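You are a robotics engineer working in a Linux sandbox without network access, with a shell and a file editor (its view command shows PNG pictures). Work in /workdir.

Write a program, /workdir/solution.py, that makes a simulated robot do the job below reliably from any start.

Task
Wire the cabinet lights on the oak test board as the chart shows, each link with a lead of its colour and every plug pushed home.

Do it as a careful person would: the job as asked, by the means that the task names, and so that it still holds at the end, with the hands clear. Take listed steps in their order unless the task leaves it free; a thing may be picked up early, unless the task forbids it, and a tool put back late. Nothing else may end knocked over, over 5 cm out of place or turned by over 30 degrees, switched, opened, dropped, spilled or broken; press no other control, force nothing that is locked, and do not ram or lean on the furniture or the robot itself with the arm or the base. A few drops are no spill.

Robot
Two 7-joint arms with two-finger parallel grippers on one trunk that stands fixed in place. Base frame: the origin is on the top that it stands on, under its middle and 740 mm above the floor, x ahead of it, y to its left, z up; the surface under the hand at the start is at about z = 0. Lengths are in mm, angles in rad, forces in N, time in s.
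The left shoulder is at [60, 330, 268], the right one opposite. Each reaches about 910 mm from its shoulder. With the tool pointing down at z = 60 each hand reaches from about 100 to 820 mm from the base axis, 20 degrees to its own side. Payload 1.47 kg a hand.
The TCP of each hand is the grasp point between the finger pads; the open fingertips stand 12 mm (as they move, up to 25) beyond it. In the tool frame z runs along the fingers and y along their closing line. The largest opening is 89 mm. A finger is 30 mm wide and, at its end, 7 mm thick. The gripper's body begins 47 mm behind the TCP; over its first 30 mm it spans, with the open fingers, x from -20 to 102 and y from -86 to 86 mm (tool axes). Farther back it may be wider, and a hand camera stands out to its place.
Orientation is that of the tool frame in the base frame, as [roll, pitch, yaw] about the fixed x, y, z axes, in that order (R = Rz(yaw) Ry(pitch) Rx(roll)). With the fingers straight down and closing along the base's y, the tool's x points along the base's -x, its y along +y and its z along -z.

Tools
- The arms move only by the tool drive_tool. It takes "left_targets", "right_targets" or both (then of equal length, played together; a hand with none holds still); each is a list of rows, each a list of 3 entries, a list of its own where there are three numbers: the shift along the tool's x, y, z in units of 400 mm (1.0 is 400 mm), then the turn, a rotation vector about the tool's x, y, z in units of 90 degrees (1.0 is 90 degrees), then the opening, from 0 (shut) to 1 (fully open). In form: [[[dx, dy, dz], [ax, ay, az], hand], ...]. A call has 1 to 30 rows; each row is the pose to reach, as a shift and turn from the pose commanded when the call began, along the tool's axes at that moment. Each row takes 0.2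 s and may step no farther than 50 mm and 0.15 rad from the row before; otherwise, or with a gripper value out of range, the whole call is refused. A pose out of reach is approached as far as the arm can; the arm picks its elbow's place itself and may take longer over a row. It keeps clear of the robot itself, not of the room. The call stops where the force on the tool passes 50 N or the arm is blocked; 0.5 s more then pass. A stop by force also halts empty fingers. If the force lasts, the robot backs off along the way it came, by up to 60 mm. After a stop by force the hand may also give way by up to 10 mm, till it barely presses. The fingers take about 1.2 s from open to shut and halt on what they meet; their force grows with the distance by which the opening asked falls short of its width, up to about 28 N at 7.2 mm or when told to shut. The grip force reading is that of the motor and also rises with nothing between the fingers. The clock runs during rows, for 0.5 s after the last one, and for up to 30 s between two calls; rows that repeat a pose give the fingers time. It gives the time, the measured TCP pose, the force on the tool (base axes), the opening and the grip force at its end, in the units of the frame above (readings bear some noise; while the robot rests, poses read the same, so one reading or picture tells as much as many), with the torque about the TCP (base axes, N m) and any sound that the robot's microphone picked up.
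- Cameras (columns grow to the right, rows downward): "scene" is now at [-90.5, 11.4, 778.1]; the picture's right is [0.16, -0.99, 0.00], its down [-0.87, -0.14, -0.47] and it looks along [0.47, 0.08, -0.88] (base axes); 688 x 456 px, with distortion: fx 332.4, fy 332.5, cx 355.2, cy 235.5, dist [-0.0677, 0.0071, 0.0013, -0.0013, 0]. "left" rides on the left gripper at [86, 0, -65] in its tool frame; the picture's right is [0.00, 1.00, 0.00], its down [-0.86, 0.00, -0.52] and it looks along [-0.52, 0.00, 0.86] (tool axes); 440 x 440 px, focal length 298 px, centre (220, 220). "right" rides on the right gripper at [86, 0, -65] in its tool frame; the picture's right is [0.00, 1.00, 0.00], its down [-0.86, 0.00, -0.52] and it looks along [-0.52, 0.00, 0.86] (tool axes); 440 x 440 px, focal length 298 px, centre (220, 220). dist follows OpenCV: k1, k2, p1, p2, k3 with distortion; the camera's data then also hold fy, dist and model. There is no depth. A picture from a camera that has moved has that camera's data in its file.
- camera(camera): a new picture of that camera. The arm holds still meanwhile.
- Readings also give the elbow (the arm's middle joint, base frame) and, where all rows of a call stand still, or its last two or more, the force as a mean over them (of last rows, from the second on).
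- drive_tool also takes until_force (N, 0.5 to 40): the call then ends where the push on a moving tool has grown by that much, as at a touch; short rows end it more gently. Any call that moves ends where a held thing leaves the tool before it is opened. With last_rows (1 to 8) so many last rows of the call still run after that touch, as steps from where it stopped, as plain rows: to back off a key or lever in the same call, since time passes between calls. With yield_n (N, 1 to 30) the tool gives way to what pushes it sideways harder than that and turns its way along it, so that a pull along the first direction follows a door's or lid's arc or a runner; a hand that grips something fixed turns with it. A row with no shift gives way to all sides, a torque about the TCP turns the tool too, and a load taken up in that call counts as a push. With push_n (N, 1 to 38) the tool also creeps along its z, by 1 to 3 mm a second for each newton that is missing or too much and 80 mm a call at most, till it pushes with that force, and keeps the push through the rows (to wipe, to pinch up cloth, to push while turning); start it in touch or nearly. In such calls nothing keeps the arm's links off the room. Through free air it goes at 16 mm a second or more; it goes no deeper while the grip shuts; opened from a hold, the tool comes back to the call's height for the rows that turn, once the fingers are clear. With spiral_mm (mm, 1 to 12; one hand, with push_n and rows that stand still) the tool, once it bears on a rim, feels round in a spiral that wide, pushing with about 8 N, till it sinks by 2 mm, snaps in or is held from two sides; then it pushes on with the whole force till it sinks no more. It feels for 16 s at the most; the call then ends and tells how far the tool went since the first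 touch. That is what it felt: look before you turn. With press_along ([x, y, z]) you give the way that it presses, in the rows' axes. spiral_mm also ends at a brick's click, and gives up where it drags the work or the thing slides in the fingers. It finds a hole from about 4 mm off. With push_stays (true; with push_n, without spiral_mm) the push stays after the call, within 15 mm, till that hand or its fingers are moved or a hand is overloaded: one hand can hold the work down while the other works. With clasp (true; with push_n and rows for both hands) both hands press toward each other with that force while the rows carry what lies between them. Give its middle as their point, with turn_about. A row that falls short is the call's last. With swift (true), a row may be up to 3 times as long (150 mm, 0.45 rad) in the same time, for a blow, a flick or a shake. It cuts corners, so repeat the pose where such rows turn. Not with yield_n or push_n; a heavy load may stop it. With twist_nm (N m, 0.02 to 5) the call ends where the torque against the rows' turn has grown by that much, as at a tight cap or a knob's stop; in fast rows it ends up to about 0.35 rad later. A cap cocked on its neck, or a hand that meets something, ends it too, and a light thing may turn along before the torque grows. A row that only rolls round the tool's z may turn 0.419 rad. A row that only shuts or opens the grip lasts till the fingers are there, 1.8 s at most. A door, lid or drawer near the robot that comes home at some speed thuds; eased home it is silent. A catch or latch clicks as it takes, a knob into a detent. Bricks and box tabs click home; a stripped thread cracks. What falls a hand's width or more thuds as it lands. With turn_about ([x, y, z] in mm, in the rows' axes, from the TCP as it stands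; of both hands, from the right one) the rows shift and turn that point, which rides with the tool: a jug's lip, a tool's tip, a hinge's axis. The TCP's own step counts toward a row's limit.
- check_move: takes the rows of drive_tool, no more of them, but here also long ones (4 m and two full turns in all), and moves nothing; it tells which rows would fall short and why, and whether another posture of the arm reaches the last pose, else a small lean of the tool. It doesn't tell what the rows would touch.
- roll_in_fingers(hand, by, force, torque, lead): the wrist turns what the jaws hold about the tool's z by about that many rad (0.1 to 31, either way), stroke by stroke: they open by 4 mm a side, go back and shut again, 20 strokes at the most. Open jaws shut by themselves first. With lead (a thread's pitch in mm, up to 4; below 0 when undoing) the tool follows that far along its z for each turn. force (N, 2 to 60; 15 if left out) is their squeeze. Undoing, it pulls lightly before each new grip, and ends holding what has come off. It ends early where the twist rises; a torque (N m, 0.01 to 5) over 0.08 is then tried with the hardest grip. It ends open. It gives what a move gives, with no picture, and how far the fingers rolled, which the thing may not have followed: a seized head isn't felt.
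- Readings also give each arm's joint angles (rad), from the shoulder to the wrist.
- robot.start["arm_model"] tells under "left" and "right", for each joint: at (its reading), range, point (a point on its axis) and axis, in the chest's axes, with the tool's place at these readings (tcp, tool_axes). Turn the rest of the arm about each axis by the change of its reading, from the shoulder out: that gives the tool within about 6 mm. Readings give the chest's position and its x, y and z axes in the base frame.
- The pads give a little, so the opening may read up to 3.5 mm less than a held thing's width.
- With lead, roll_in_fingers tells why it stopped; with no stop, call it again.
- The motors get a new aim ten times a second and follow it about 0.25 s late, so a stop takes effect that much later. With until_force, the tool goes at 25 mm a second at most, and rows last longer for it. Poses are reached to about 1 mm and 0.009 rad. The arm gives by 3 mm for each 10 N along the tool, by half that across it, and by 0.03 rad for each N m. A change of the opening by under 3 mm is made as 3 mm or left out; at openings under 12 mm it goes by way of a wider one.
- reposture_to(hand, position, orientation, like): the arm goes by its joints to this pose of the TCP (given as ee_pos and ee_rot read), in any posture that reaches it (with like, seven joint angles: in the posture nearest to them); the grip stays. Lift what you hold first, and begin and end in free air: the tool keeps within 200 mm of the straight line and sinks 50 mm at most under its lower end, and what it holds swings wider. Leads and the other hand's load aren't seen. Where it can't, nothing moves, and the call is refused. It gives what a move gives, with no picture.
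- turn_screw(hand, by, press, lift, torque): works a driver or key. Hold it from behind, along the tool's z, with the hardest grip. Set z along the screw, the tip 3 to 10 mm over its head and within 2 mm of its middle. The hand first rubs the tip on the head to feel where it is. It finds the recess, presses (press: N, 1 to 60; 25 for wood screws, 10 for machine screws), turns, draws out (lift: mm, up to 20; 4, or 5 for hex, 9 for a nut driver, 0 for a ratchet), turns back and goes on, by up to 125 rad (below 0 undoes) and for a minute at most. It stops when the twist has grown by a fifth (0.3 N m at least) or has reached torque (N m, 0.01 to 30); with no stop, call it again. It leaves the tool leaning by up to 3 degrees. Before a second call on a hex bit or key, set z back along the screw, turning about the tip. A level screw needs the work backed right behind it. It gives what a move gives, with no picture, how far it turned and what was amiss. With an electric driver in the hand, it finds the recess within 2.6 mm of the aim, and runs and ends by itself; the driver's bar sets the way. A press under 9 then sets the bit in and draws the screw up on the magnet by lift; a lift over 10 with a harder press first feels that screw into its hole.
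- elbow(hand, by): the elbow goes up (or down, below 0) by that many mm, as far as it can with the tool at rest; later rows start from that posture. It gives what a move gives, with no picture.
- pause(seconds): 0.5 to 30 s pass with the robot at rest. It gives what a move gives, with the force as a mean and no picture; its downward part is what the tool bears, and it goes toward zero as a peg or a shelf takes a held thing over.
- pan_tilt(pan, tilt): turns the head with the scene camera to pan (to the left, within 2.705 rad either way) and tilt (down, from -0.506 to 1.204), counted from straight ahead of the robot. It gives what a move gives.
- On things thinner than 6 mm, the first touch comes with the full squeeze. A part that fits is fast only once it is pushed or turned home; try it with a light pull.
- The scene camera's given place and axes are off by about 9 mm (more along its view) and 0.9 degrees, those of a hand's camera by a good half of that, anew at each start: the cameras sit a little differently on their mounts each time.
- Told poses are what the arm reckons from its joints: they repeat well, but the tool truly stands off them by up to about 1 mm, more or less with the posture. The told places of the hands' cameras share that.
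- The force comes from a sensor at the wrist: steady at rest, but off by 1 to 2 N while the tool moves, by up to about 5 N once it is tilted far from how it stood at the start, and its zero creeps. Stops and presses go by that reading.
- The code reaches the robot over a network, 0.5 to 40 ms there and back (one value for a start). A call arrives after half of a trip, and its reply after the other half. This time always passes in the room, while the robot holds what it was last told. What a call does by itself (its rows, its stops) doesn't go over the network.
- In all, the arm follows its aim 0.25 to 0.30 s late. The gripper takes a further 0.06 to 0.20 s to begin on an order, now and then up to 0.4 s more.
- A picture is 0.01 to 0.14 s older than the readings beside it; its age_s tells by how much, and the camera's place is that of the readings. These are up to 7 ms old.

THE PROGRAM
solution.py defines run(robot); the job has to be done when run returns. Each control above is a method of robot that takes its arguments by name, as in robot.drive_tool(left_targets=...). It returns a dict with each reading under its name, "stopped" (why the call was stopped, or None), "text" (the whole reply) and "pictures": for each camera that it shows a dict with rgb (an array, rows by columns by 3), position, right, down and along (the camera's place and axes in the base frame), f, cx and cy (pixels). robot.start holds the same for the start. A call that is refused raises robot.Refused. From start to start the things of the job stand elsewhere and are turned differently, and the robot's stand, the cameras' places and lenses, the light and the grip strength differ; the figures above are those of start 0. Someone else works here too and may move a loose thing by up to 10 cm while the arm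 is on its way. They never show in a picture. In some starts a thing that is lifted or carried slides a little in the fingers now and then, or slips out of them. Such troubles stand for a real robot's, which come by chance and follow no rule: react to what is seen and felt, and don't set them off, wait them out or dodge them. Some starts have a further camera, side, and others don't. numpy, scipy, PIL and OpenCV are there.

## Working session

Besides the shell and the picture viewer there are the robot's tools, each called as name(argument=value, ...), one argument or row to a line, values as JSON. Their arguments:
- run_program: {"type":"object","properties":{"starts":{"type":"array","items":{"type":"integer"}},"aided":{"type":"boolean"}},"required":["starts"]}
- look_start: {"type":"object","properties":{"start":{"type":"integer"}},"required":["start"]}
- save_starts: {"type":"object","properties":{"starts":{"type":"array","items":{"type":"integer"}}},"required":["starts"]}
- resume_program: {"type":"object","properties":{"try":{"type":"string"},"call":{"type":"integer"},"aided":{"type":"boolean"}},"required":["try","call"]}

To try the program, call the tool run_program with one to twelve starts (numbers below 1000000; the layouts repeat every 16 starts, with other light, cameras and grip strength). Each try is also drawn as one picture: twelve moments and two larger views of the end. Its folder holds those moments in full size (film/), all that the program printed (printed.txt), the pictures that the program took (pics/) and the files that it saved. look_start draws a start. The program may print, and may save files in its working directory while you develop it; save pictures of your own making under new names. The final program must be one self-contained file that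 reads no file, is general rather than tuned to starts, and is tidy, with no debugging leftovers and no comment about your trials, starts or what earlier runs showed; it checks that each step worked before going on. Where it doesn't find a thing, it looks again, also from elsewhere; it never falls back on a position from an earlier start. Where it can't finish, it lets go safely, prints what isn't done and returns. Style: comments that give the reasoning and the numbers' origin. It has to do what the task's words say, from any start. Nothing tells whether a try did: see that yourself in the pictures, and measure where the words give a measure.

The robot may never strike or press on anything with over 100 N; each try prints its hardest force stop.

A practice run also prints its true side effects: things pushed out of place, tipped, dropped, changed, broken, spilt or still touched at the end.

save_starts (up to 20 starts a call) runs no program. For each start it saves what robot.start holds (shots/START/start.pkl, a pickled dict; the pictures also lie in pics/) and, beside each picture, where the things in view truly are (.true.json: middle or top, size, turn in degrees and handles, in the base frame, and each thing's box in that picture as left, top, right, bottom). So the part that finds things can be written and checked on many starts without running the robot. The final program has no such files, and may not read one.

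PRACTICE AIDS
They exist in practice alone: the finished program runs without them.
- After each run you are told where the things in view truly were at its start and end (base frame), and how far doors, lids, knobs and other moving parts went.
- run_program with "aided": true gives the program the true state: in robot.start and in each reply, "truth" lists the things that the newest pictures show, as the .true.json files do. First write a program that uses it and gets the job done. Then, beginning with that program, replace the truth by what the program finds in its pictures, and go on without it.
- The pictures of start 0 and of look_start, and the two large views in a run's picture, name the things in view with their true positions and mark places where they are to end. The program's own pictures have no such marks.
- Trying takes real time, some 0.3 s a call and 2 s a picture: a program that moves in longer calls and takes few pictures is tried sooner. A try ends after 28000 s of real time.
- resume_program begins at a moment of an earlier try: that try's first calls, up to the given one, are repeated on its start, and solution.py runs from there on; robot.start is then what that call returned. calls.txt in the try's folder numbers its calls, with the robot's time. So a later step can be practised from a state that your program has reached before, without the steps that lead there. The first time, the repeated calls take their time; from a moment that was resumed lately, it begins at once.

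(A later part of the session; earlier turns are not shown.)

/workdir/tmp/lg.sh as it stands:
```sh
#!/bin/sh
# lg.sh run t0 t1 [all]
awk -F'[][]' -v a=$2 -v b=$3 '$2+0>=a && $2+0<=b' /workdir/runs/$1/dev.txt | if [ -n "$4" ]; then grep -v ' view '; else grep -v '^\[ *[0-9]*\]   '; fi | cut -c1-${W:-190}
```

run_program(
  starts=[320,321,322,323,325,326,327,330,331,332,333,335],
)

```text
start 320: the program ran to its end; ended at 899 s after 530 calls; force stops 0; side effects: none; picture: runs/044_start320/film.png
truly, at the start (base frame, mm): yellow lead middle [256.0, 277.0, 4.0]; yellow plug middle [353.0, 353.0, 7.0], turned -65.0 degrees; yellow plug middle [377.0, 299.0, 7.0], turned -70.0 degrees; red lead middle [321.0, 256.0, 3.0]; red plug middle [443.0, 240.0, 7.0], turned -109.0 degrees; red plug middle [418.0, 185.0, 7.0], turned -109.0 degrees; red lead middle [279.0, 109.0, 3.0]; red plug middle [401.0, 125.0, 7.0], turned -96.0 degrees; red plug middle [392.0, 65.0, 7.0], turned -94.0 degrees; black lead middle [314.0, 37.0, 4.0]; black plug middle [430.0, -5.0, 7.0], turned -123.0 degrees; black plug middle [396.0, -55.0, 7.0], turned -126.0 degrees; black lead middle [333.0, -206.0, 3.0]; black plug middle [432.0, -133.0, 7.0], turned -68.0 degrees; black plug middle [455.0, -189.0, 7.0], turned -68.0 degrees; black lead middle [262.0, -313.0, 3.0]
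truly, at the end (base frame, mm): yellow lead middle [373.0, 325.0, 18.0]; yellow plug middle [478.0, 440.0, 36.0], turned -90.0 degrees; yellow plug middle [478.0, 211.0, 36.0], turned -90.0 degrees; red lead middle [362.0, 234.0, 15.0]; red plug middle [475.0, 305.0, 35.0], turned -91.0 degrees; red plug middle [475.0, 165.0, 35.0], turned -90.0 degrees; red lead middle [365.0, 34.0, 17.0]; red plug middle [475.0, 119.0, 35.0], turned -90.0 degrees; red plug middle [476.0, -49.0, 35.0], turned -90.0 degrees; black lead middle [362.0, -29.0, 17.0]; black plug middle [478.0, 35.0, 36.0], turned -90.0 degrees; black plug middle [478.0, -93.0, 36.0], turned -90.0 degrees; black lead middle [361.0, -228.0, 15.0]; black plug middle [478.0, -181.0, 36.0], turned -91.0 degrees; black plug middle [478.0, -268.0, 36.0], turned -90.0 degrees; black lead middle [376.0, -253.0, 17.0]
The cords are twisted together; feeling whether SINK IN leads to SPLITTER 2.
All links are plugged as the chart shows.
plugged 12 surveys 22 t 899 real 1770

start 321: the program ran to its end; ended at 941 s after 549 calls; force stops 0; side effects: none; picture: runs/044_start321/film.png
truly, at the start (base frame, mm): yellow lead middle [284.0, 321.0, 3.0]; yellow plug middle [400.0, 279.0, 7.0], turned -124.0 degrees; yellow plug middle [367.0, 229.0, 7.0], turned -124.0 degrees; red lead middle [233.0, 53.0, 3.0]; red plug middle [338.0, 113.0, 7.0], turned -74.0 degrees; red plug middle [355.0, 55.0, 7.0], turned -74.0 degrees; red lead middle [298.0, -58.0, 3.0]; red plug middle [404.0, 2.0, 7.0], turned -75.0 degrees; red plug middle [420.0, -56.0, 7.0], turned -75.0 degrees; black lead middle [272.0, -145.0, 4.0]; black plug middle [391.0, -110.0, 7.0], turned -88.0 degrees; black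 plug middle [391.0, -168.0, 7.0], turned -89.0 degrees; black lead middle [268.0, -207.0, 4.0]; black plug middle [391.0, -215.0, 6.0], turned -104.0 degrees; black plug middle [375.0, -268.0, 7.0], turned -110.0 degrees; black lead middle [259.0, -388.0, 3.0]
truly, at the end (base frame, mm): yellow lead middle [373.0, 226.0, 18.0]; yellow plug middle [478.0, 340.0, 36.0], turned -90.0 degrees; yellow plug middle [478.0, 111.0, 36.0], turned -89.0 degrees; red lead middle [363.0, 136.0, 15.0]; red plug middle [476.0, 205.0, 35.0], turned -90.0 degrees; red plug middle [475.0, 65.0, 35.0], turned -89.0 degrees; red lead middle [364.0, -64.0, 18.0]; red plug middle [476.0, 19.0, 35.0], turned -89.0 degrees; red plug middle [475.0, -149.0, 35.0], turned -89.0 degrees; black lead middle [362.0, -130.0, 17.0]; black plug middle [478.0, -65.0, 36.0], turned -91.0 degrees; black plug middle [478.0, -193.0, 35.0], turned -91.0 degrees; black lead middle [362.0, -333.0, 17.0]; black plug middle [478.0, -281.0, 36.0], turned -92.0 degrees; black plug middle [478.0, -368.0, 36.0], turned -89.0 degrees; black lead middle [374.0, -351.0, 17.0]
The cords are twisted together; feeling whether WINDOW IN leads to SPLITTER 3.
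All links are plugged as the chart shows.
plugged 12 surveys 22 t 941 real 1793

start 322: the program ran to its end; ended at 911 s after 519 calls; force stops 0; side effects: none; picture: runs/044_start322/film.png
truly, at the start (base frame, mm): yellow lead middle [339.0, 175.0, 3.0]; yellow plug middle [440.0, 247.0, 7.0], turned -68.0 degrees; yellow plug middle [462.0, 191.0, 7.0], turned -68.0 degrees; red lead middle [273.0, 91.0, 4.0]; red plug middle [396.0, 115.0, 7.0], turned -91.0 degrees; red plug middle [386.0, 59.0, 7.0], turned -91.0 degrees; red lead middle [286.0, 18.0, 4.0]; red plug middle [406.0, 2.0, 7.0], turned -109.0 degrees; red plug middle [384.0, -54.0, 6.0], turned -113.0 degrees; black lead middle [331.0, -158.0, 3.0]; black plug middle [446.0, -112.0, 7.0], turned -82.0 degrees; black plug middle [453.0, -171.0, 7.0], turned -81.0 degrees; black lead middle [250.0, -231.0, 3.0]; black plug middle [370.0, -242.0, 7.0], turned -107.0 degrees; black plug middle [359.0, -292.0, 7.0], turned -107.0 degrees; black lead middle [276.0, -334.0, 3.0]
truly, at the end (base frame, mm): yellow lead middle [373.0, 225.0, 18.0]; yellow plug middle [478.0, 340.0, 36.0], turned -90.0 degrees; yellow plug middle [478.0, 111.0, 36.0], turned -89.0 degrees; red lead middle [363.0, 134.0, 15.0]; red plug middle [475.0, 205.0, 35.0], turned -91.0 degrees; red plug middle [476.0, 65.0, 35.0], turned -90.0 degrees; red lead middle [364.0, -65.0, 18.0]; red plug middle [475.0, 19.0, 35.0], turned -88.0 degrees; red plug middle [475.0, -149.0, 35.0], turned -88.0 degrees; black lead middle [362.0, -131.0, 17.0]; black plug middle [478.0, -65.0, 36.0], turned -90.0 degrees; black plug middle [478.0, -193.0, 36.0], turned -90.0 degrees; black lead middle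 [363.0, -334.0, 15.0]; black plug middle [478.0, -281.0, 36.0], turned -91.0 degrees; black plug middle [478.0, -368.0, 36.0], turned -89.0 degrees; black lead middle [374.0, -351.0, 17.0]
The cords are twisted together; feeling whether WINDOW IN leads to SPLITTER 3.
All links are plugged as the chart shows.
plugged 12 surveys 22 t 911 real 1850

start 323: the program ran to its end; ended at 839 s after 457 calls; force stops 0; side effects: none; picture: runs/044_start323/film.png
truly, at the start (base frame, mm): yellow lead middle [312.0, 221.0, 3.0]; yellow plug middle [435.0, 214.0, 7.0], turned -107.0 degrees; yellow plug middle [417.0, 157.0, 7.0], turned -107.0 degrees; red lead middle [307.0, 107.0, 3.0]; red plug middle [429.0, 102.0, 7.0], turned -107.0 degrees; red plug middle [411.0, 45.0, 7.0], turned -107.0 degrees; red lead middle [272.0, -89.0, 3.0]; red plug middle [390.0, -59.0, 7.0], turned -89.0 degrees; red plug middle [390.0, -118.0, 7.0], turned -89.0 degrees; black lead middle [297.0, -197.0, 4.0]; black plug middle [408.0, -156.0, 7.0], turned -83.0 degrees; black plug middle [422.0, -197.0, 7.0], turned -81.0 degrees; black lead middle [339.0, -231.0, 3.0]; black plug middle [452.0, -283.0, 7.0], turned -128.0 degrees; black plug middle [412.0, -329.0, 7.0], turned -127.0 degrees; black lead middle [298.0, -493.0, 3.0]
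truly, at the end (base frame, mm): yellow lead middle [373.0, 175.0, 18.0]; yellow plug middle [478.0, 290.0, 36.0], turned -90.0 degrees; yellow plug middle [478.0, 61.0, 36.0], turned -90.0 degrees; red lead middle [365.0, 87.0, 12.0]; red plug middle [475.0, 155.0, 35.0], turned -92.0 degrees; red plug middle [475.0, 15.0, 35.0], turned -88.0 degrees; red lead middle [365.0, -115.0, 16.0]; red plug middle [475.0, -31.0, 35.0], turned -91.0 degrees; red plug middle [475.0, -199.0, 35.0], turned -90.0 degrees; black lead middle [362.0, -181.0, 18.0]; black plug middle [478.0, -115.0, 36.0], turned -90.0 degrees; black plug middle [478.0, -243.0, 36.0], turned -90.0 degrees; black lead middle [360.0, -377.0, 16.0]; black plug middle [478.0, -331.0, 36.0], turned -90.0 degrees; black plug middle [478.0, -418.0, 36.0], turned -90.0 degrees; black lead middle [373.0, -404.0, 21.0]
The cords are twisted together; feeling whether DRIVER OUT leads to DIMMER IN.
All links are plugged as the chart shows.
plugged 12 surveys 20 t 839 real 1679

start 325: the program ran to its end; ended at 3067 s after 1568 calls; force stops 0; side effects: none; picture: runs/044_start325/film.png
truly, at the start (base frame, mm): yellow lead middle [343.0, 307.0, 3.0]; yellow plug middle [440.0, 385.0, 7.0], turned -64.0 degrees; yellow plug middle [464.0, 329.0, 7.0], turned -66.0 degrees; red lead middle [261.0, 263.0, 4.0]; red plug middle [373.0, 215.0, 7.0], turned -120.0 degrees; red plug middle [341.0, 175.0, 7.0], turned -125.0 degrees; red lead middle [336.0, 74.0, 3.0]; red plug middle [441.0, 136.0, 7.0], turned -74.0 degrees; red plug middle [458.0, 78.0, 7.0], turned -74.0 degrees; black lead middle [266.0, -68.0, 3.0]; black plug middle [374.0, -8.0, 7.0], turned -75.0 degrees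; black plug middle [389.0, -66.0, 7.0], turned -75.0 degrees; black lead middle [290.0, -160.0, 4.0]; black plug middle [411.0, -130.0, 7.0], turned -89.0 degrees; black plug middle [407.0, -189.0, 6.0], turned -90.0 degrees; black lead middle [250.0, -233.0, 4.0]
truly, at the end (base frame, mm): yellow lead middle [373.0, 325.0, 18.0]; yellow plug middle [478.0, 440.0, 36.0], turned -90.0 degrees; yellow plug middle [478.0, 211.0, 36.0], turned -90.0 degrees; red lead middle [362.0, 234.0, 16.0]; red plug middle [475.0, 305.0, 35.0], turned -92.0 degrees; red plug middle [476.0, 165.0, 35.0], turned -90.0 degrees; red lead middle [365.0, 35.0, 17.0]; red plug middle [475.0, 119.0, 35.0], turned -90.0 degrees; red plug middle [476.0, -49.0, 35.0], turned -90.0 degrees; black lead middle [362.0, -28.0, 17.0]; black plug middle [478.0, 35.0, 36.0], turned -90.0 degrees; black plug middle [478.0, -93.0, 36.0], turned -90.0 degrees; black lead middle [368.0, -201.0, 16.0]; black plug middle [478.0, -181.0, 36.0], turned -91.0 degrees; black plug middle [478.0, -268.0, 36.0], turned -89.0 degrees; black lead middle [374.0, -254.0, 18.0]
The cords are twisted together; feeling whether WINDOW IN leads to SPLITTER 3.
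Setback: SPLITTER 3: the plug didn't snap in.
The plug in SPLITTER 3 is not home.
Setback: SPLITTER 3: there is no plug in SPLITTER 3.
The plug in SPLITTER 3 is not home.
The plug in SPLITTER 3 is not home.
The plug in SPLITTER 3 is not home.
The plug in SPLITTER 3 is not home.
The plug in SPLITTER 3 is not home.
The plug in SPLITTER 3 is not home.
The plug in SPLITTER 3 is not home.
The plug in SPLITTER 3 is not home.
The plug in SPLITTER 3 is not home.
The plug in SPLITTER 3 is not home.
The plug in SPLITTER 3 is not home.
The plug in SPLITTER 3 is not home.
The plug in SPLITTER 3 is not home.
The plug in SPLITTER 3 is not home.
The cord from SPLITTER 2 lies over a plug that won't come free.
The plug in SPLITTER 3 is not home.
All links are plugged as the chart shows.
plugged 12 surveys 80 t 3067 real 5821

start 326: the program ran to its end; ended at 780 s after 410 calls; force stops 0; side effects: none; picture: runs/044_start326/film.png
truly, at the start (base frame, mm): yellow lead middle [206.0, 241.0, 3.0]; yellow plug middle [317.0, 296.0, 7.0], turned -78.0 degrees; yellow plug middle [330.0, 237.0, 7.0], turned -78.0 degrees; red lead middle [314.0, 168.0, 3.0]; red plug middle [428.0, 210.0, 7.0], turned -84.0 degrees; red plug middle [434.0, 151.0, 7.0], turned -84.0 degrees; red lead middle [326.0, 6.0, 3.0]; red plug middle [443.0, 41.0, 7.0], turned -87.0 degrees; red plug middle [445.0, -19.0, 7.0], turned -87.0 degrees; black lead middle [333.0, -74.0, 3.0]; black plug middle [456.0, -56.0, 7.0], turned -96.0 degrees; black plug middle [449.0, -116.0, 7.0], turned -96.0 degrees; black lead middle [281.0, -170.0, 3.0]; black plug middle [405.0, -170.0, 7.0], turned -105.0 degrees; black plug middle [390.0, -228.0, 7.0], turned -105.0 degrees; black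 lead middle [280.0, -286.0, 3.0]
truly, at the end (base frame, mm): yellow lead middle [373.0, 274.0, 18.0]; yellow plug middle [478.0, 390.0, 36.0], turned -90.0 degrees; yellow plug middle [478.0, 161.0, 36.0], turned -90.0 degrees; red lead middle [363.0, 184.0, 15.0]; red plug middle [476.0, 255.0, 35.0], turned -91.0 degrees; red plug middle [475.0, 115.0, 35.0], turned -90.0 degrees; red lead middle [364.0, -16.0, 16.0]; red plug middle [475.0, 69.0, 35.0], turned -90.0 degrees; red plug middle [475.0, -99.0, 35.0], turned -90.0 degrees; black lead middle [362.0, -79.0, 17.0]; black plug middle [478.0, -15.0, 36.0], turned -90.0 degrees; black plug middle [478.0, -143.0, 36.0], turned -90.0 degrees; black lead middle [362.0, -283.0, 18.0]; black plug middle [478.0, -231.0, 36.0], turned -92.0 degrees; black plug middle [478.0, -318.0, 36.0], turned -90.0 degrees; black lead middle [374.0, -302.0, 17.0]
The cords are twisted together; feeling whether WINDOW IN leads to SPLITTER 3.
All links are plugged as the chart shows.
plugged 12 surveys 19 t 780 real 1530

start 327: the program ran to its end; ended at 865 s after 507 calls; force stops 0; side effects: none; picture: runs/044_start327/film.png
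truly, at the start (base frame, mm): yellow lead middle [288.0, 390.0, 3.0]; yellow plug middle [393.0, 454.0, 7.0], turned -73.0 degrees; yellow plug middle [411.0, 396.0, 7.0], turned -73.0 degrees; red lead middle [311.0, 262.0, 3.0]; red plug middle [433.0, 265.0, 7.0], turned -103.0 degrees; red plug middle [419.0, 206.0, 7.0], turned -103.0 degrees; red lead middle [271.0, 141.0, 3.0]; red plug middle [391.0, 158.0, 7.0], turned -96.0 degrees; red plug middle [385.0, 99.0, 7.0], turned -96.0 degrees; black lead middle [275.0, -20.0, 4.0]; black plug middle [378.0, 49.0, 7.0], turned -70.0 degrees; black plug middle [396.0, -5.0, 7.0], turned -70.0 degrees; black lead middle [315.0, -64.0, 4.0]; black plug middle [438.0, -59.0, 6.0], turned -100.0 degrees; black plug middle [425.0, -117.0, 6.0], turned -102.0 degrees; black lead middle [280.0, -235.0, 3.0]
truly, at the end (base frame, mm): yellow lead middle [373.0, 376.0, 18.0]; yellow plug middle [478.0, 490.0, 36.0], turned -90.0 degrees; yellow plug middle [478.0, 261.0, 36.0], turned -89.0 degrees; red lead middle [366.0, 287.0, 11.0]; red plug middle [476.0, 355.0, 35.0], turned -92.0 degrees; red plug middle [475.0, 215.0, 35.0], turned -88.0 degrees; red lead middle [365.0, 85.0, 17.0]; red plug middle [476.0, 169.0, 35.0], turned -90.0 degrees; red plug middle [475.0, 1.0, 35.0], turned -89.0 degrees; black lead middle [362.0, 19.0, 17.0]; black plug middle [478.0, 85.0, 36.0], turned -90.0 degrees; black plug middle [478.0, -43.0, 36.0], turned -90.0 degrees; black lead middle [360.0, -169.0, 17.0]; black plug middle [478.0, -131.0, 36.0], turned -90.0 degrees; black plug middle [478.0, -218.0, 36.0], turned -89.0 degrees; black lead middle [373.0, -204.0, 21.0]
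The cords are twisted together; feeling whether DRIVER OUT leads to DIMMER IN.
All links are plugged as the chart shows.
plugged 12 surveys 21 t 865 real 1690

start 330: the program ran to its end; ended at 987 s after 555 calls; force stops 0; side effects: none; picture: runs/044_start330/film.png
truly, at the start (base frame, mm): yellow lead middle [332.0, 289.0, 3.0]; yellow plug middle [445.0, 240.0, 7.0], turned -128.0 degrees; yellow plug middle [409.0, 192.0, 7.0], turned -128.0 degrees; red lead middle [315.0, 81.0, 3.0]; red plug middle [427.0, 128.0, 7.0], turned -82.0 degrees; red plug middle [436.0, 69.0, 7.0], turned -82.0 degrees; red lead middle [345.0, -81.0, 3.0]; red plug middle [439.0, -4.0, 7.0], turned -65.0 degrees; red plug middle [465.0, -58.0, 7.0], turned -65.0 degrees; black lead middle [309.0, -181.0, 3.0]; black plug middle [417.0, -121.0, 7.0], turned -75.0 degrees; black plug middle [432.0, -179.0, 7.0], turned -75.0 degrees; black lead middle [334.0, -311.0, 4.0]; black plug middle [428.0, -232.0, 6.0], turned -64.0 degrees; black plug middle [455.0, -285.0, 6.0], turned -61.0 degrees; black lead middle [311.0, -332.0, 6.0]
truly, at the end (base frame, mm): yellow lead middle [373.0, 225.0, 18.0]; yellow plug middle [478.0, 340.0, 36.0], turned -90.0 degrees; yellow plug middle [478.0, 111.0, 36.0], turned -90.0 degrees; red lead middle [363.0, 134.0, 15.0]; red plug middle [476.0, 205.0, 35.0], turned -91.0 degrees; red plug middle [476.0, 65.0, 35.0], turned -89.0 degrees; red lead middle [364.0, -65.0, 17.0]; red plug middle [475.0, 19.0, 35.0], turned -89.0 degrees; red plug middle [475.0, -149.0, 35.0], turned -89.0 degrees; black lead middle [362.0, -130.0, 17.0]; black plug middle [478.0, -65.0, 36.0], turned -90.0 degrees;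 black plug middle [478.0, -193.0, 35.0], turned -90.0 degrees; black lead middle [363.0, -333.0, 14.0]; black plug middle [478.0, -281.0, 36.0], turned -91.0 degrees; black plug middle [478.0, -368.0, 36.0], turned -90.0 degrees; black lead middle [374.0, -353.0, 18.0]
The cords are twisted together; feeling whether WINDOW IN leads to SPLITTER 3.
Setback: SPLITTER 3: the pin didn't find its hole.
All links are plugged as the chart shows.
plugged 12 surveys 24 t 987 real 2005

start 331: the program ran to its end; ended at 955 s after 572 calls; force stops 0; side effects: none; picture: runs/044_start331/film.png
truly, at the start (base frame, mm): yellow lead middle [274.0, 333.0, 3.0]; yellow plug middle [396.0, 315.0, 7.0], turned -113.0 degrees; yellow plug middle [373.0, 259.0, 7.0], turned -113.0 degrees; red lead middle [293.0, 209.0, 3.0]; red plug middle [413.0, 188.0, 7.0], turned -114.0 degrees; red plug middle [388.0, 133.0, 7.0], turned -114.0 degrees; red lead middle [275.0, -18.0, 3.0]; red plug middle [388.0, 27.0, 7.0], turned -83.0 degrees; red plug middle [395.0, -33.0, 7.0], turned -83.0 degrees; black lead middle [279.0, -106.0, 4.0]; black plug middle [402.0, -119.0, 7.0], turned -116.0 degrees; black plug middle [376.0, -173.0, 7.0], turned -116.0 degrees; black lead middle [173.0, -167.0, 3.0]; black plug middle [290.0, -128.0, 7.0], turned -86.0 degrees; black plug middle [294.0, -188.0, 7.0], turned -86.0 degrees; black lead middle [283.0, -391.0, 3.0]
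truly, at the end (base frame, mm): yellow lead middle [323.0, 226.0, 18.0]; yellow plug middle [428.0, 340.0, 36.0], turned -90.0 degrees; yellow plug middle [428.0, 111.0, 36.0], turned -90.0 degrees; red lead middle [313.0, 136.0, 15.0]; red plug middle [426.0, 205.0, 35.0], turned -90.0 degrees; red plug middle [425.0, 65.0, 35.0], turned -89.0 degrees; red lead middle [315.0, -66.0, 17.0]; red plug middle [426.0, 19.0, 35.0], turned -90.0 degrees; red plug middle [425.0, -149.0, 35.0], turned -90.0 degrees; black lead middle [313.0, -138.0, 17.0]; black plug middle [428.0, -65.0, 36.0], turned -90.0 degrees; black plug middle [428.0, -193.0, 36.0], turned -90.0 degrees; black lead middle [310.0, -324.0, 18.0]; black plug middle [428.0, -281.0, 36.0], turned -90.0 degrees; black plug middle [428.0, -368.0, 35.0], turned -90.0 degrees; black lead middle [326.0, -354.0, 13.0]
The cords are twisted together; feeling whether SINK IN leads to SPLITTER 2.
Setback: SPLITTER 2: the plug didn't snap in.
The plug in SPLITTER 2 is not home.
All links are plugged as the chart shows.
plugged 12 surveys 22 t 955 real 1893

start 332: the program ran to its end; ended at 1023 s after 580 calls; force stops 0; side effects: none; picture: runs/044_start332/film.png
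truly, at the start (base frame, mm): yellow lead middle [211.0, 229.0, 3.0]; yellow plug middle [331.0, 256.0, 7.0], turned -91.0 degrees; yellow plug middle [329.0, 196.0, 7.0], turned -91.0 degrees; red lead middle [283.0, 101.0, 4.0]; red plug middle [390.0, 157.0, 6.0], turned -77.0 degrees; red plug middle [405.0, 99.0, 6.0], turned -76.0 degrees; red lead middle [228.0, 63.0, 3.0]; red plug middle [345.0, 34.0, 7.0], turned -118.0 degrees; red plug middle [319.0, -19.0, 7.0], turned -118.0 degrees; black lead middle [267.0, -105.0, 3.0]; black plug middle [393.0, -106.0, 7.0], turned -100.0 degrees; black plug middle [377.0, -138.0, 7.0], turned -92.0 degrees; black lead middle [282.0, -186.0, 4.0]; black plug middle [400.0, -223.0, 6.0], turned -121.0 degrees; black plug middle [368.0, -274.0, 6.0], turned -122.0 degrees; black lead middle [308.0, -452.0, 3.0]
truly, at the end (base frame, mm): yellow lead middle [323.0, 225.0, 18.0]; yellow plug middle [428.0, 340.0, 36.0], turned -90.0 degrees; yellow plug middle [428.0, 111.0, 36.0], turned -90.0 degrees; red lead middle [312.0, 134.0, 16.0]; red plug middle [426.0, 205.0, 35.0], turned -92.0 degrees; red plug middle [426.0, 65.0, 35.0], turned -91.0 degrees; red lead middle [315.0, -68.0, 17.0]; red plug middle [426.0, 19.0, 35.0], turned -91.0 degrees; red plug middle [425.0, -149.0, 35.0], turned -91.0 degrees; black lead middle [312.0, -129.0, 17.0]; black plug middle [428.0, -65.0, 36.0], turned -90.0 degrees; black plug middle [428.0, -193.0, 36.0], turned -90.0 degrees; black lead middle [313.0, -332.0, 16.0]; black plug middle [428.0, -281.0, 36.0], turned -91.0 degrees; black plug middle [428.0, -368.0, 36.0], turned -89.0 degrees; black lead middle [324.0, -352.0, 17.0]
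The cords are twisted together; feeling whether WINDOW IN leads to SPLITTER 3.
Setback: SPLITTER 3: the pin didn't find its hole.
All links are plugged as the chart shows.
plugged 12 surveys 25 t 1023 real 1994

start 333: the program ran to its end; ended at 709 s after 398 calls; force stops 0; side effects: none; picture: runs/044_start333/film.png
truly, at the start (base frame, mm): yellow lead middle [323.0, 404.0, 3.0]; yellow plug middle [432.0, 462.0, 7.0], turned -76.0 degrees; yellow plug middle [446.0, 404.0, 7.0], turned -76.0 degrees; red lead middle [276.0, 212.0, 4.0]; red plug middle [376.0, 274.0, 7.0], turned -74.0 degrees; red plug middle [398.0, 226.0, 7.0], turned -73.0 degrees; red lead middle [339.0, 193.0, 3.0]; red plug middle [458.0, 180.0, 7.0], turned -107.0 degrees; red plug middle [440.0, 125.0, 7.0], turned -111.0 degrees; black lead middle [243.0, 50.0, 3.0]; black plug middle [364.0, 70.0, 7.0], turned -95.0 degrees; black plug middle [359.0, 11.0, 7.0], turned -95.0 degrees; black lead middle [315.0, -118.0, 3.0]; black plug middle [419.0, -51.0, 7.0], turned -71.0 degrees; black plug middle [438.0, -108.0, 7.0], turned -71.0 degrees; black lead middle [283.0, -222.0, 3.0]
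truly, at the end (base frame, mm): yellow lead middle [373.0, 375.0, 18.0]; yellow plug middle [478.0, 490.0, 36.0], turned -90.0 degrees; yellow plug middle [478.0, 261.0, 36.0], turned -89.0 degrees; red lead middle [363.0, 283.0, 16.0]; red plug middle [475.0, 355.0, 35.0], turned -92.0 degrees; red plug middle [476.0, 215.0, 35.0], turned -90.0 degrees; red lead middle [364.0, 85.0, 16.0]; red plug middle [475.0, 169.0, 35.0], turned -90.0 degrees; red plug middle [475.0, 1.0, 35.0], turned -90.0 degrees; black lead middle [362.0, 25.0, 17.0]; black plug middle [478.0, 85.0, 36.0], turned -90.0 degrees; black plug middle [478.0, -43.0, 36.0], turned -90.0 degrees; black lead middle [361.0, -178.0, 15.0]; black plug middle [478.0, -131.0, 36.0], turned -90.0 degrees; black plug middle [478.0, -218.0, 36.0], turned -90.0 degrees; black lead middle [375.0, -203.0, 19.0]
The cords are twisted together; feeling whether SINK IN leads to SPLITTER 2.
All links are plugged as the chart shows.
plugged 12 surveys 17 t 709 real 1490

start 335: the program ran to its end; ended at 1035 s after 627 calls; force stops 0; side effects: none; picture: runs/044_start335/film.png
truly, at the start (base frame, mm): yellow lead middle [278.0, 374.0, 3.0]; yellow plug middle [400.0, 356.0, 7.0], turned -112.0 degrees; yellow plug middle [377.0, 300.0, 7.0], turned -112.0 degrees; red lead middle [216.0, 172.0, 4.0]; red plug middle [327.0, 221.0, 7.0], turned -79.0 degrees; red plug middle [338.0, 164.0, 7.0], turned -83.0 degrees; red lead middle [322.0, 146.0, 3.0]; red plug middle [442.0, 160.0, 7.0], turned -98.0 degrees; red plug middle [434.0, 101.0, 7.0], turned -98.0 degrees; black lead middle [305.0, -90.0, 4.0]; black plug middle [399.0, -1.0, 6.0], turned -55.0 degrees; black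 plug middle [417.0, -60.0, 6.0], turned -59.0 degrees; black lead middle [278.0, -96.0, 5.0]; black plug middle [404.0, -106.0, 7.0], turned -107.0 degrees; black plug middle [377.0, -165.0, 6.0], turned -117.0 degrees; black lead middle [328.0, -370.0, 3.0]
truly, at the end (base frame, mm): yellow lead middle [374.0, 325.0, 17.0]; yellow plug middle [478.0, 440.0, 36.0], turned -90.0 degrees; yellow plug middle [478.0, 211.0, 36.0], turned -89.0 degrees; red lead middle [365.0, 233.0, 13.0]; red plug middle [476.0, 305.0, 35.0], turned -91.0 degrees; red plug middle [475.0, 165.0, 35.0], turned -88.0 degrees; red lead middle [365.0, 34.0, 17.0]; red plug middle [475.0, 119.0, 35.0], turned -91.0 degrees; red plug middle [475.0, -49.0, 35.0], turned -90.0 degrees; black lead middle [362.0, -28.0, 17.0]; black plug middle [478.0, 35.0, 36.0], turned -90.0 degrees; black plug middle [478.0, -93.0, 36.0], turned -89.0 degrees; black lead middle [360.0, -227.0, 16.0]; black plug middle [478.0, -181.0, 36.0], turned -91.0 degrees; black plug middle [478.0, -268.0, 36.0], turned -90.0 degrees; black lead middle [373.0, -254.0, 21.0]
The cords are twisted together; feeling whether DRIVER OUT leads to DIMMER IN.
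Setback: DIMMER IN: the pin didn't find its hole.
All links are plugged as the chart shows.
plugged 12 surveys 25 t 1034 real 1968
```

```bash
cd /workdir; grep -n FORCED runs/044_*/dev.txt; t=$(grep FORCED runs/044_start325/dev.txt | tr -d '[]' | awk '{print $1}'); W=260 tmp/lg.sh 044_start325 $t $((t+230)) all
```

```text
runs/044_start320/dev.txt:526:[  645] FORCED 0
runs/044_start321/dev.txt:541:[  671] FORCED 1
runs/044_start322/dev.txt:516:[  642] FORCED 1
runs/044_start323/dev.txt:436:[  562] FORCED 2
runs/044_start325/dev.txt:553:[  664] FORCED 1
runs/044_start326/dev.txt:397:[  509] FORCED 1
runs/044_start327/dev.txt:487:[  592] FORCED 2
runs/044_start330/dev.txt:540:[  666] FORCED 1
runs/044_start331/dev.txt:516:[  635] FORCED 0
runs/044_start332/dev.txt:569:[  701] FORCED 1
runs/044_start333/dev.txt:369:[  454] FORCED 0
runs/044_start335/dev.txt:596:[  716] FORCED 2
[  664] SURVEY 18 
[  664] FORCED 1
[  664] PRINT The cords are twisted together; feeling whether WINDOW IN leads to SPLITTER 3.
[  664] UNPLUG SPLITTER 3
[  664]   #443 8  l [335.4, 461.9, 339.6] F[-0.7, 0.5, 0.2] op88.3 r [465.4, -182.8, 79.7] F[0.9, -0.6, 0.0] op23.2 el [357, -312]  
[  672]   #444 5 {'until_force': 4.0} r [466.2, -182.0, 54.9] F[0.7, -0.2, 0.3] op23.2 el [-311]  
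[  673]   #445 1  r [466.4, -181.1, 54.9] F[1.1, 2.3, 0.4] op12.0 el [-311]  
[  675]   #446 5  r [440.9, -181.7, 54.7] F[0.8, -0.1, 0.4] op12.0 el [-310]  ['heard: pop']
[  676]   #447 2 {'until_force': 7.0} r [413.1, -181.8, 80.1] F[1.2, -0.3, 0.1] op12.0 el [-310]  
[  678]   #448 12 {'until_force': 7.0} r [389.5, 42.7, 115.2] F[1.0, -0.5, 0.4] op12.0 el [-264]  
[  688]   #449 20 {'until_force': 3.0} r [390.4, 102.0, 114.0] F[1.0, -2.7, -0.3] op12.0 el [-235] stopped in row 14 (right hand): touch 
[  691]   #450 4 {'until_force': 7.0} r [387.9, 42.5, 115.2] F[0.5, 0.0, 0.2] op12.0 el [-263]  
[  694]   #451 6 {'until_force': 7.0} r [390.7, 57.5, 37.2] F[0.6, -0.1, 0.1] op12.0 el [-236]  
[  699]   #452 6 {'until_force': 3.0} r [391.4, 56.9, 25.0] F[0.9, -0.2, 0.4] op12.0 el [-232]  
[  701]   #453 1  r [391.3, 56.8, 25.1] F[1.0, -0.1, 0.7] op22.8 el [-232]  
[  702]   #454 5 {'until_force': 5.0} r [391.0, 57.8, 115.0] F[0.7, 0.1, 0.5] op22.8 el [-256]  
[  706] LAID [398.9, 57.5]
[  706]   #455 9  l [333.2, 251.2, 340.1] F[-0.9, 0.8, 0.2] op88.3 r [332.5, -198.5, 340.5] F[0.7, -0.1, 0.3] op88.8 el [354, -364]  
[  708] SURVEY 19 b11(402,57,8|1.24)
[  708] MOVE b11 -> SPLITTER 3 call 457
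[  708]   #458 9  l [333.5, 377.8, 340.3] F[-0.6, 0.4, 0.2] op88.3 r [386.7, 57.8, 114.5] F[0.7, -0.2, 0.1] op23.2 el [352, -258]  
[  713]   shift [-3.5, 0.5]
[  713] CLOSE [399.2, 58.8] 2.7 1.19 hindrance 2.25
[  713]   #461 3  r [390.9, 58.2, 46.0] F[0.7, -0.2, 0.1] op23.2 el [-241]  
[  714]   shift [-0.0, 0.0]
[  714]   #463 13 {'until_force': 3.0} r [392.1, 58.1, 25.2] F[0.7, 0.0, 1.0] op23.2 el [-235] stopped in row 12 (right hand): touch 
[  717] DOWN right [391.2, 58.4] 2.7 along -8.0 open 23 height 0.2
[  717]   #464 1  r [392.1, 58.1, 25.2] F[0.8, -0.1, 0.5] op12.7 el [-235]  
[  718] TOOK over 18.7 opening 12.7
[  718]   #465 19 {'until_force': 7.0} r [444.1, -180.8, 55.8] F[0.6, -0.4, 0.4] op12.7 el [-311]  
[  732]   #466 20 {'until_force': 3.0} r [456.1, -181.1, 55.6] F[0.6, 0.3, 0.5] op12.7 el [-311] stopped in row 12 (right hand): touch 
[  735]   #467 10 {'push_n': 25.0, 'press_along': [1, 0, 0], 'spiral_mm': 5.0} r [463.8, -181.0, 56.3] F[-0.2, 0.1, 0.5] op12.5 el [-311] stopped in row 10 (right hand): it sank and bears again, or is held from two sides ['the right tool went since the first t
[  742]   #468 1  r [463.8, -181.0, 56.3] F[0.5, 0.0, 0.7] op18.1 el [-311]  
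[  744]   #469 5 {'until_force': 4.0} r [439.8, -181.4, 38.9] F[0.7, -0.4, 0.4] op18.1 el [-310]  
[  745]   #470 1  r [439.3, -181.1, 38.7] F[-1.2, 1.1, 0.6] op7.6 el [-310]  
[  747]   #471 15 {'push_n': 22.0, 'press_along': [1, 0, 0], 'yield_n': 1.0} r [439.7, -181.2, 37.8] F[-21.2, 0.4, 1.5] op7.6 el [-310]  
[  750] PRESSED SPLITTER 3 right u -48.3 opening 7.6 
[  750]   #472 1  r [439.6, -181.3, 38.2] F[0.8, -0.2, 0.6] op22.8 el [-310]  
[  752]   #473 4 {'until_force': 5.0} r [450.2, -180.6, 120.9] F[0.7, -0.1, 0.5] op22.8 el [-311]  
[  755]   #474 1 {'until_force': 5.0} r [439.4, -182.0, 115.0] F[0.3, -0.1, 0.4] op22.8 el [-310]  
[  756] PRINT Setback: SPLITTER 3: the plug didn't snap in.
[  756]   #475 7  l [333.5, 250.7, 339.9] F[-0.6, 0.5, 0.3] op88.3 r [332.7, -198.0, 339.4] F[0.7, -0.1, 0.4] op88.8 el [352, -336]  
[  758] SURVEY 20 
[  758] PRINT The plug in SPLITTER 3 is not home.
[  758] UNPLUG SPLITTER 3
[  758]   #478 8  l [333.6, 251.0, 339.9] F[-0.7, 0.6, 0.3] op88.3 r [465.8, -181.7, 80.4] F[0.7, -0.2, 0.4] op23.2 el [352, -312]  
[  764]   #479 5 {'until_force': 4.0} r [466.6, -182.0, 54.1] F[0.7, 0.0, 0.6] op23.2 el [-311]  
[  765]   #480 1  r [466.9, -181.3, 54.2] F[0.6, 2.5, 0.9] op12.7 el [-311]  
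[  766]   #481 5  r [441.5, -181.4, 54.6] F[0.8, -0.3, 0.7] op12.7 el [-310]  
[  768]   #482 2 {'until_force': 7.0} r [412.9, -181.4, 79.7] F[0.9, -0.3, 0.3] op12.7 el [-310]  
[  770]   #483 5 {'until_force': 7.0} r [410.1, -197.0, 36.7] F[0.7, 0.2, 0.4] op12.7 el [-311]  
[  773]   #484 6 {'until_force': 3.0} r [410.5, -196.1, 26.0] F[1.1, -0.3, 0.8] op12.7 el [-310] stopped in row 6 (right hand): touch 
[  775]   #485 1  r [410.5, -196.1, 25.9] F[1.0, -0.3, 0.5] op22.4 el [-310]  
[  776]   #486 5 {'until_force': 5.0} r [410.6, -196.4, 115.3] F[1.0, -0.1, 0.4] op22.4 el [-311]  
[  781] LAID [418.1, -196.4]
[  781]   #487 7  l [333.5, 250.8, 339.9] F[-0.6, 0.5, 0.4] op88.3 r [331.3, -201.1, 339.2] F[0.9, -0.2, 0.3] op88.8 el [352, -338]  
[  783] SURVEY 21 b11(414,-195,-10|1.20)
[  783] MOVE b11 -> SPLITTER 3 call 489
[  783]   #490 7  l [333.6, 250.9, 339.9] F[-0.7, 0.5, 0.4] op88.3 r [399.3, -195.9, 115.6] F[0.8, 0.1, 0.4] op22.8 el [352, -313]  
[  788]   shift [-6.0, 1.0]
[  788] CLOSE [410.2, -194.7] -12.7 1.19 hindrance 0.0
[  788]   #493 4  r [401.8, -192.3, 46.3] F[0.9, -0.1, 0.6] op22.8 el [-310]  
[  789]   shift [0.1, 0.5]
[  789]   #495 13 {'until_force': 3.0} r [402.4, -192.9, 25.3] F[0.5, -0.1, 0.8] op22.8 el [-310] stopped in row 11 (right hand): touch 
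[  792] DOWN right [402.5, -192.5] -12.7 along -8.0 open 23 height 0.3
[  792]   #496 1  r [402.4, -192.9, 25.4] F[0.7, -0.1, 0.9] op12.0 el [-310]  
[  793] TOOK over 18.9 opening 12.0
[  793]   #497 8 {'until_force': 7.0} r [444.8, -181.3, 54.3] F[0.7, -0.3, 0.1] op12.0 el [-309]  
[  798]   #498 20 {'until_force': 3.0} r [451.7, -181.4, 54.0] F[-0.1, -0.3, 0.4] op12.0 el [-311] stopped in row 9 (right hand): touch 
[  801]   #499 10 {'push_n': 25.0, 'press_along': [1, 0, 0], 'spiral_mm': 5.0} r [457.3, -181.3, 58.6] F[-0.1, 0.1, 0.0] op12.0 el [-311] stopped in row 10 (right hand): it sank and bears again, or is held from two sides ['the right tool went since the first t
[  805]   #500 1  r [457.3, -181.3, 58.7] F[0.9, 0.0, 0.6] op17.6 el [-311]  
[  806]   #501 5 {'until_force': 4.0} r [439.5, -181.5, 39.3] F[0.5, -0.1, 1.0] op17.6 el [-309]  
[  808]   #502 1  r [439.5, -181.6, 39.3] F[0.7, -0.2, 0.7] op0.0 el [-309]  
[  809] PRINT Setback: SPLITTER 3: there is no plug in SPLITTER 3.
[  809]   #503 1  r [439.5, -181.6, 39.3] F[0.7, -0.3, 0.8] op22.8 el [-309]  
[  810]   #504 4 {'until_force': 5.0} r [438.9, -181.0, 114.3] F[0.6, -0.2, 0.9] op22.8 el [-310]  
[  814]   #505 6 {'until_force': 5.0} r [439.4, -181.4, 231.5] F[1.0, -0.3, 0.3] op22.8 el [-313]  
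[  819]   #506 5  l [333.5, 250.7, 339.9] F[-0.7, 0.6, 0.1] op88.3 r [332.2, -198.5, 340.2] F[0.8, 0.1, 0.7] op88.8 el [352, -335]  
[  821] SURVEY 22 b11(443,-167,-13|1.19)
[  821] MOVE b11 -> SPLITTER 3 call 508
[  821]   #509 7  l [333.6, 251.0, 339.9] F[-0.7, 0.6, 0.2] op88.3 r [407.6, -167.1, 114.4] F[0.6, -0.4, 0.5] op22.8 el [352, -309]  
[  826]   shift [-5.0, 1.5]
[  826] CLOSE [440.4, -166.1] -14.1 1.16 hindrance 999
[  826] PULL CLEAR
[  826]   #512 6  r [308.4, -199.3, 46.4] F[0.8, -0.5, 0.8] op15.5 el [-316]  
[  828]   shift [-0.5, 1.4]
[  828]   #514 13 {'until_force': 3.0} r [308.2, -196.8, 25.3] F[0.6, 0.0, 1.1] op15.5 el [-309] stopped in row 12 (right hand): touch 
[  831] DOWN right [307.8, -197.2] 19.9 along -144.0 open 16 height 0.3
[  831]   #515 1  r [308.2, -196.8, 25.2] F[0.9, 0.0, 0.7] op3.2 el [-309]  
[  832] PULL [-13.9, -61.4]
[  832]   #516 5 {'until_force': 7.0} r [294.2, -258.4, 30.2] F[0.9, -0.4, 0.7] op3.2 el [-321]  
[  835]   #517 1  r [294.1, -258.4, 30.2] F[0.9, 0.1, 0.7] op16.0 el [-321]  
[  836]   #518 5 {'until_force': 5.0} r [293.9, -258.0, 115.3] F[0.5, -0.2, 0.6] op16.0 el [-337]  
[  840]   #519 7  l [333.6, 250.9, 339.9] F[-0.8, 0.5, 0.1] op88.3 r [331.8, -198.6, 340.1] F[0.5, -0.3, 0.8] op88.3 el [352, -322]  
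[  842] SURVEY 23 b11(413,-187,-3|1.18)
[  842] MOVE b11 -> SPLITTER 3 call 521
[  842]   #522 7  l [333.6, 250.9, 339.9] F[-0.6, 0.5, -0.1] op88.3 r [398.5, -187.0, 114.6] F[0.6, -0.4, 0.7] op23.2 el [352, -306]  
[  847]   shift [-3.0, 0.5]
[  847] CLOSE [409.9, -185.7] -3.2 1.16 hindrance 16.0
[  847]   #525 3  r [402.0, -185.2, 45.9] F[0.7, -0.2, 0.7] op23.2 el [-311]  
[  848]   shift [0.0, 0.5]
[  848]   #527 13 {'until_force': 3.0} r [402.7, -184.4, 29.1] F[1.3, 0.1, 2.1] op23.2 el [-311] stopped in row 9 (right hand): touch 
[  851] DOWN right [401.9, -184.8] -3.2 along -8.0 open 23 height 4.1
[  851]   #528 1  r [402.1, -185.3, 29.7] F[1.5, 0.1, 1.5] op23.2 el [-311]  
[  851]   #529 1  r [402.1, -185.3, 29.6] F[0.9, -0.4, 0.7] op12.0 el [-311]  
[  853] TOOK over 22.1 opening 12.0
[  853]   #530 7 {'until_force': 7.0} r [444.0, -181.7, 57.8] F[0.8, -0.4, 0.5] op12.0 el [-313]  
[  858]   #531 21 {'until_force': 3.0} r [452.7, -180.9, 57.1] F[0.1, -0.3, 0.6] op12.0 el [-314] stopped in row 11 (right hand): touch 
[  860]   #532 10 {'push_n': 25.0, 'press_along': [1, 0, 0], 'spiral_mm': 5.0} r [461.0, -180.7, 61.2] F[-0.8, -0.2, -0.1] op12.0 el [-315] stopped in row 10 (right hand): it sank and bears again, or is held from two sides ['the right tool went since the first
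[  865]   #533 1  r [461.1, -180.7, 61.3] F[0.8, -0.4, 0.6] op18.1 el [-315]  
[  866]   #534 6 {'until_force': 4.0} r [440.0, -181.6, 39.0] F[0.7, -0.3, 0.8] op18.1 el [-314]  
[  867]   #535 1  r [440.0, -181.6, 39.0] F[0.7, -0.1, 1.1] op11.6 el [-314]  
[  868]   #536 1  r [440.0, -181.6, 39.0] F[0.7, -0.2, 0.8] op17.6 el [-314]  
[  870]   #537 1 {'until_force': 4.0} r [433.9, -181.4, 39.0] F[0.7, -0.6, 0.4] op17.6 el [-312]  
[  871]   #538 1  r [433.2, -181.2, 38.9] F[-0.6, 0.1, 0.9] op6.0 el [-313]  
[  872]   #539 15 {'push_n': 22.0, 'press_along': [1, 0, 0], 'yield_n': 1.0} r [434.1, -181.2, 36.2] F[-22.7, -0.6, 2.4] op6.0 el [-313]  
[  876] PRESSED SPLITTER 3 right u -53.9 opening 6.0 
[  876]   #540 1  r [434.1, -181.4, 37.2] F[0.9, -0.1, 0.8] op22.8 el [-313]  
[  878]   #541 4 {'until_force': 5.0} r [445.1, -182.2, 120.0] F[0.4, -0.5, 0.4] op22.8 el [-311]  
[  882]   #542 1 {'until_force': 5.0} r [434.9, -181.0, 115.8] F[0.6, -0.3, 0.5] op22.8 el [-311]  
[  883] PRINT Setback: SPLITTER 3: the plug didn't snap in.
[  883]   #543 7  l [333.5, 250.9, 339.9] F[-0.5, 0.4, 0.0] op88.3 r [331.3, -199.3, 339.2] F[1.0, -0.1, 1.0] op88.8 el [352, -325]  
[  885] SURVEY 24 
[  885] PRINT The plug in SPLITTER 3 is not home.
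[  885] UNPLUG SPLITTER 3
[  885]   #546 8  l [333.6, 250.9, 340.0] F[-0.5, 0.6, 0.1] op88.3 r [466.3, -181.1, 79.9] F[0.9, -0.4, 0.7] op22.8 el [352, -314]  
[  889]   #547 5 {'until_force': 4.0} r [465.6, -181.9, 54.6] F[0.5, -0.2, 0.7] op22.8 el [-314]  
[  890]   #548 1  r [465.7, -181.2, 54.5] F[0.4, 2.0, 0.8] op12.0 el [-314]  
[  892]   #549 5  r [441.1, -181.5, 54.7] F[1.0, -0.1, 0.6] op12.0 el [-313]  
[  893]   #550 2 {'until_force': 7.0} r [412.9, -181.0, 79.4] F[0.7, -0.4, 0.6] op12.0 el [-308]  
```

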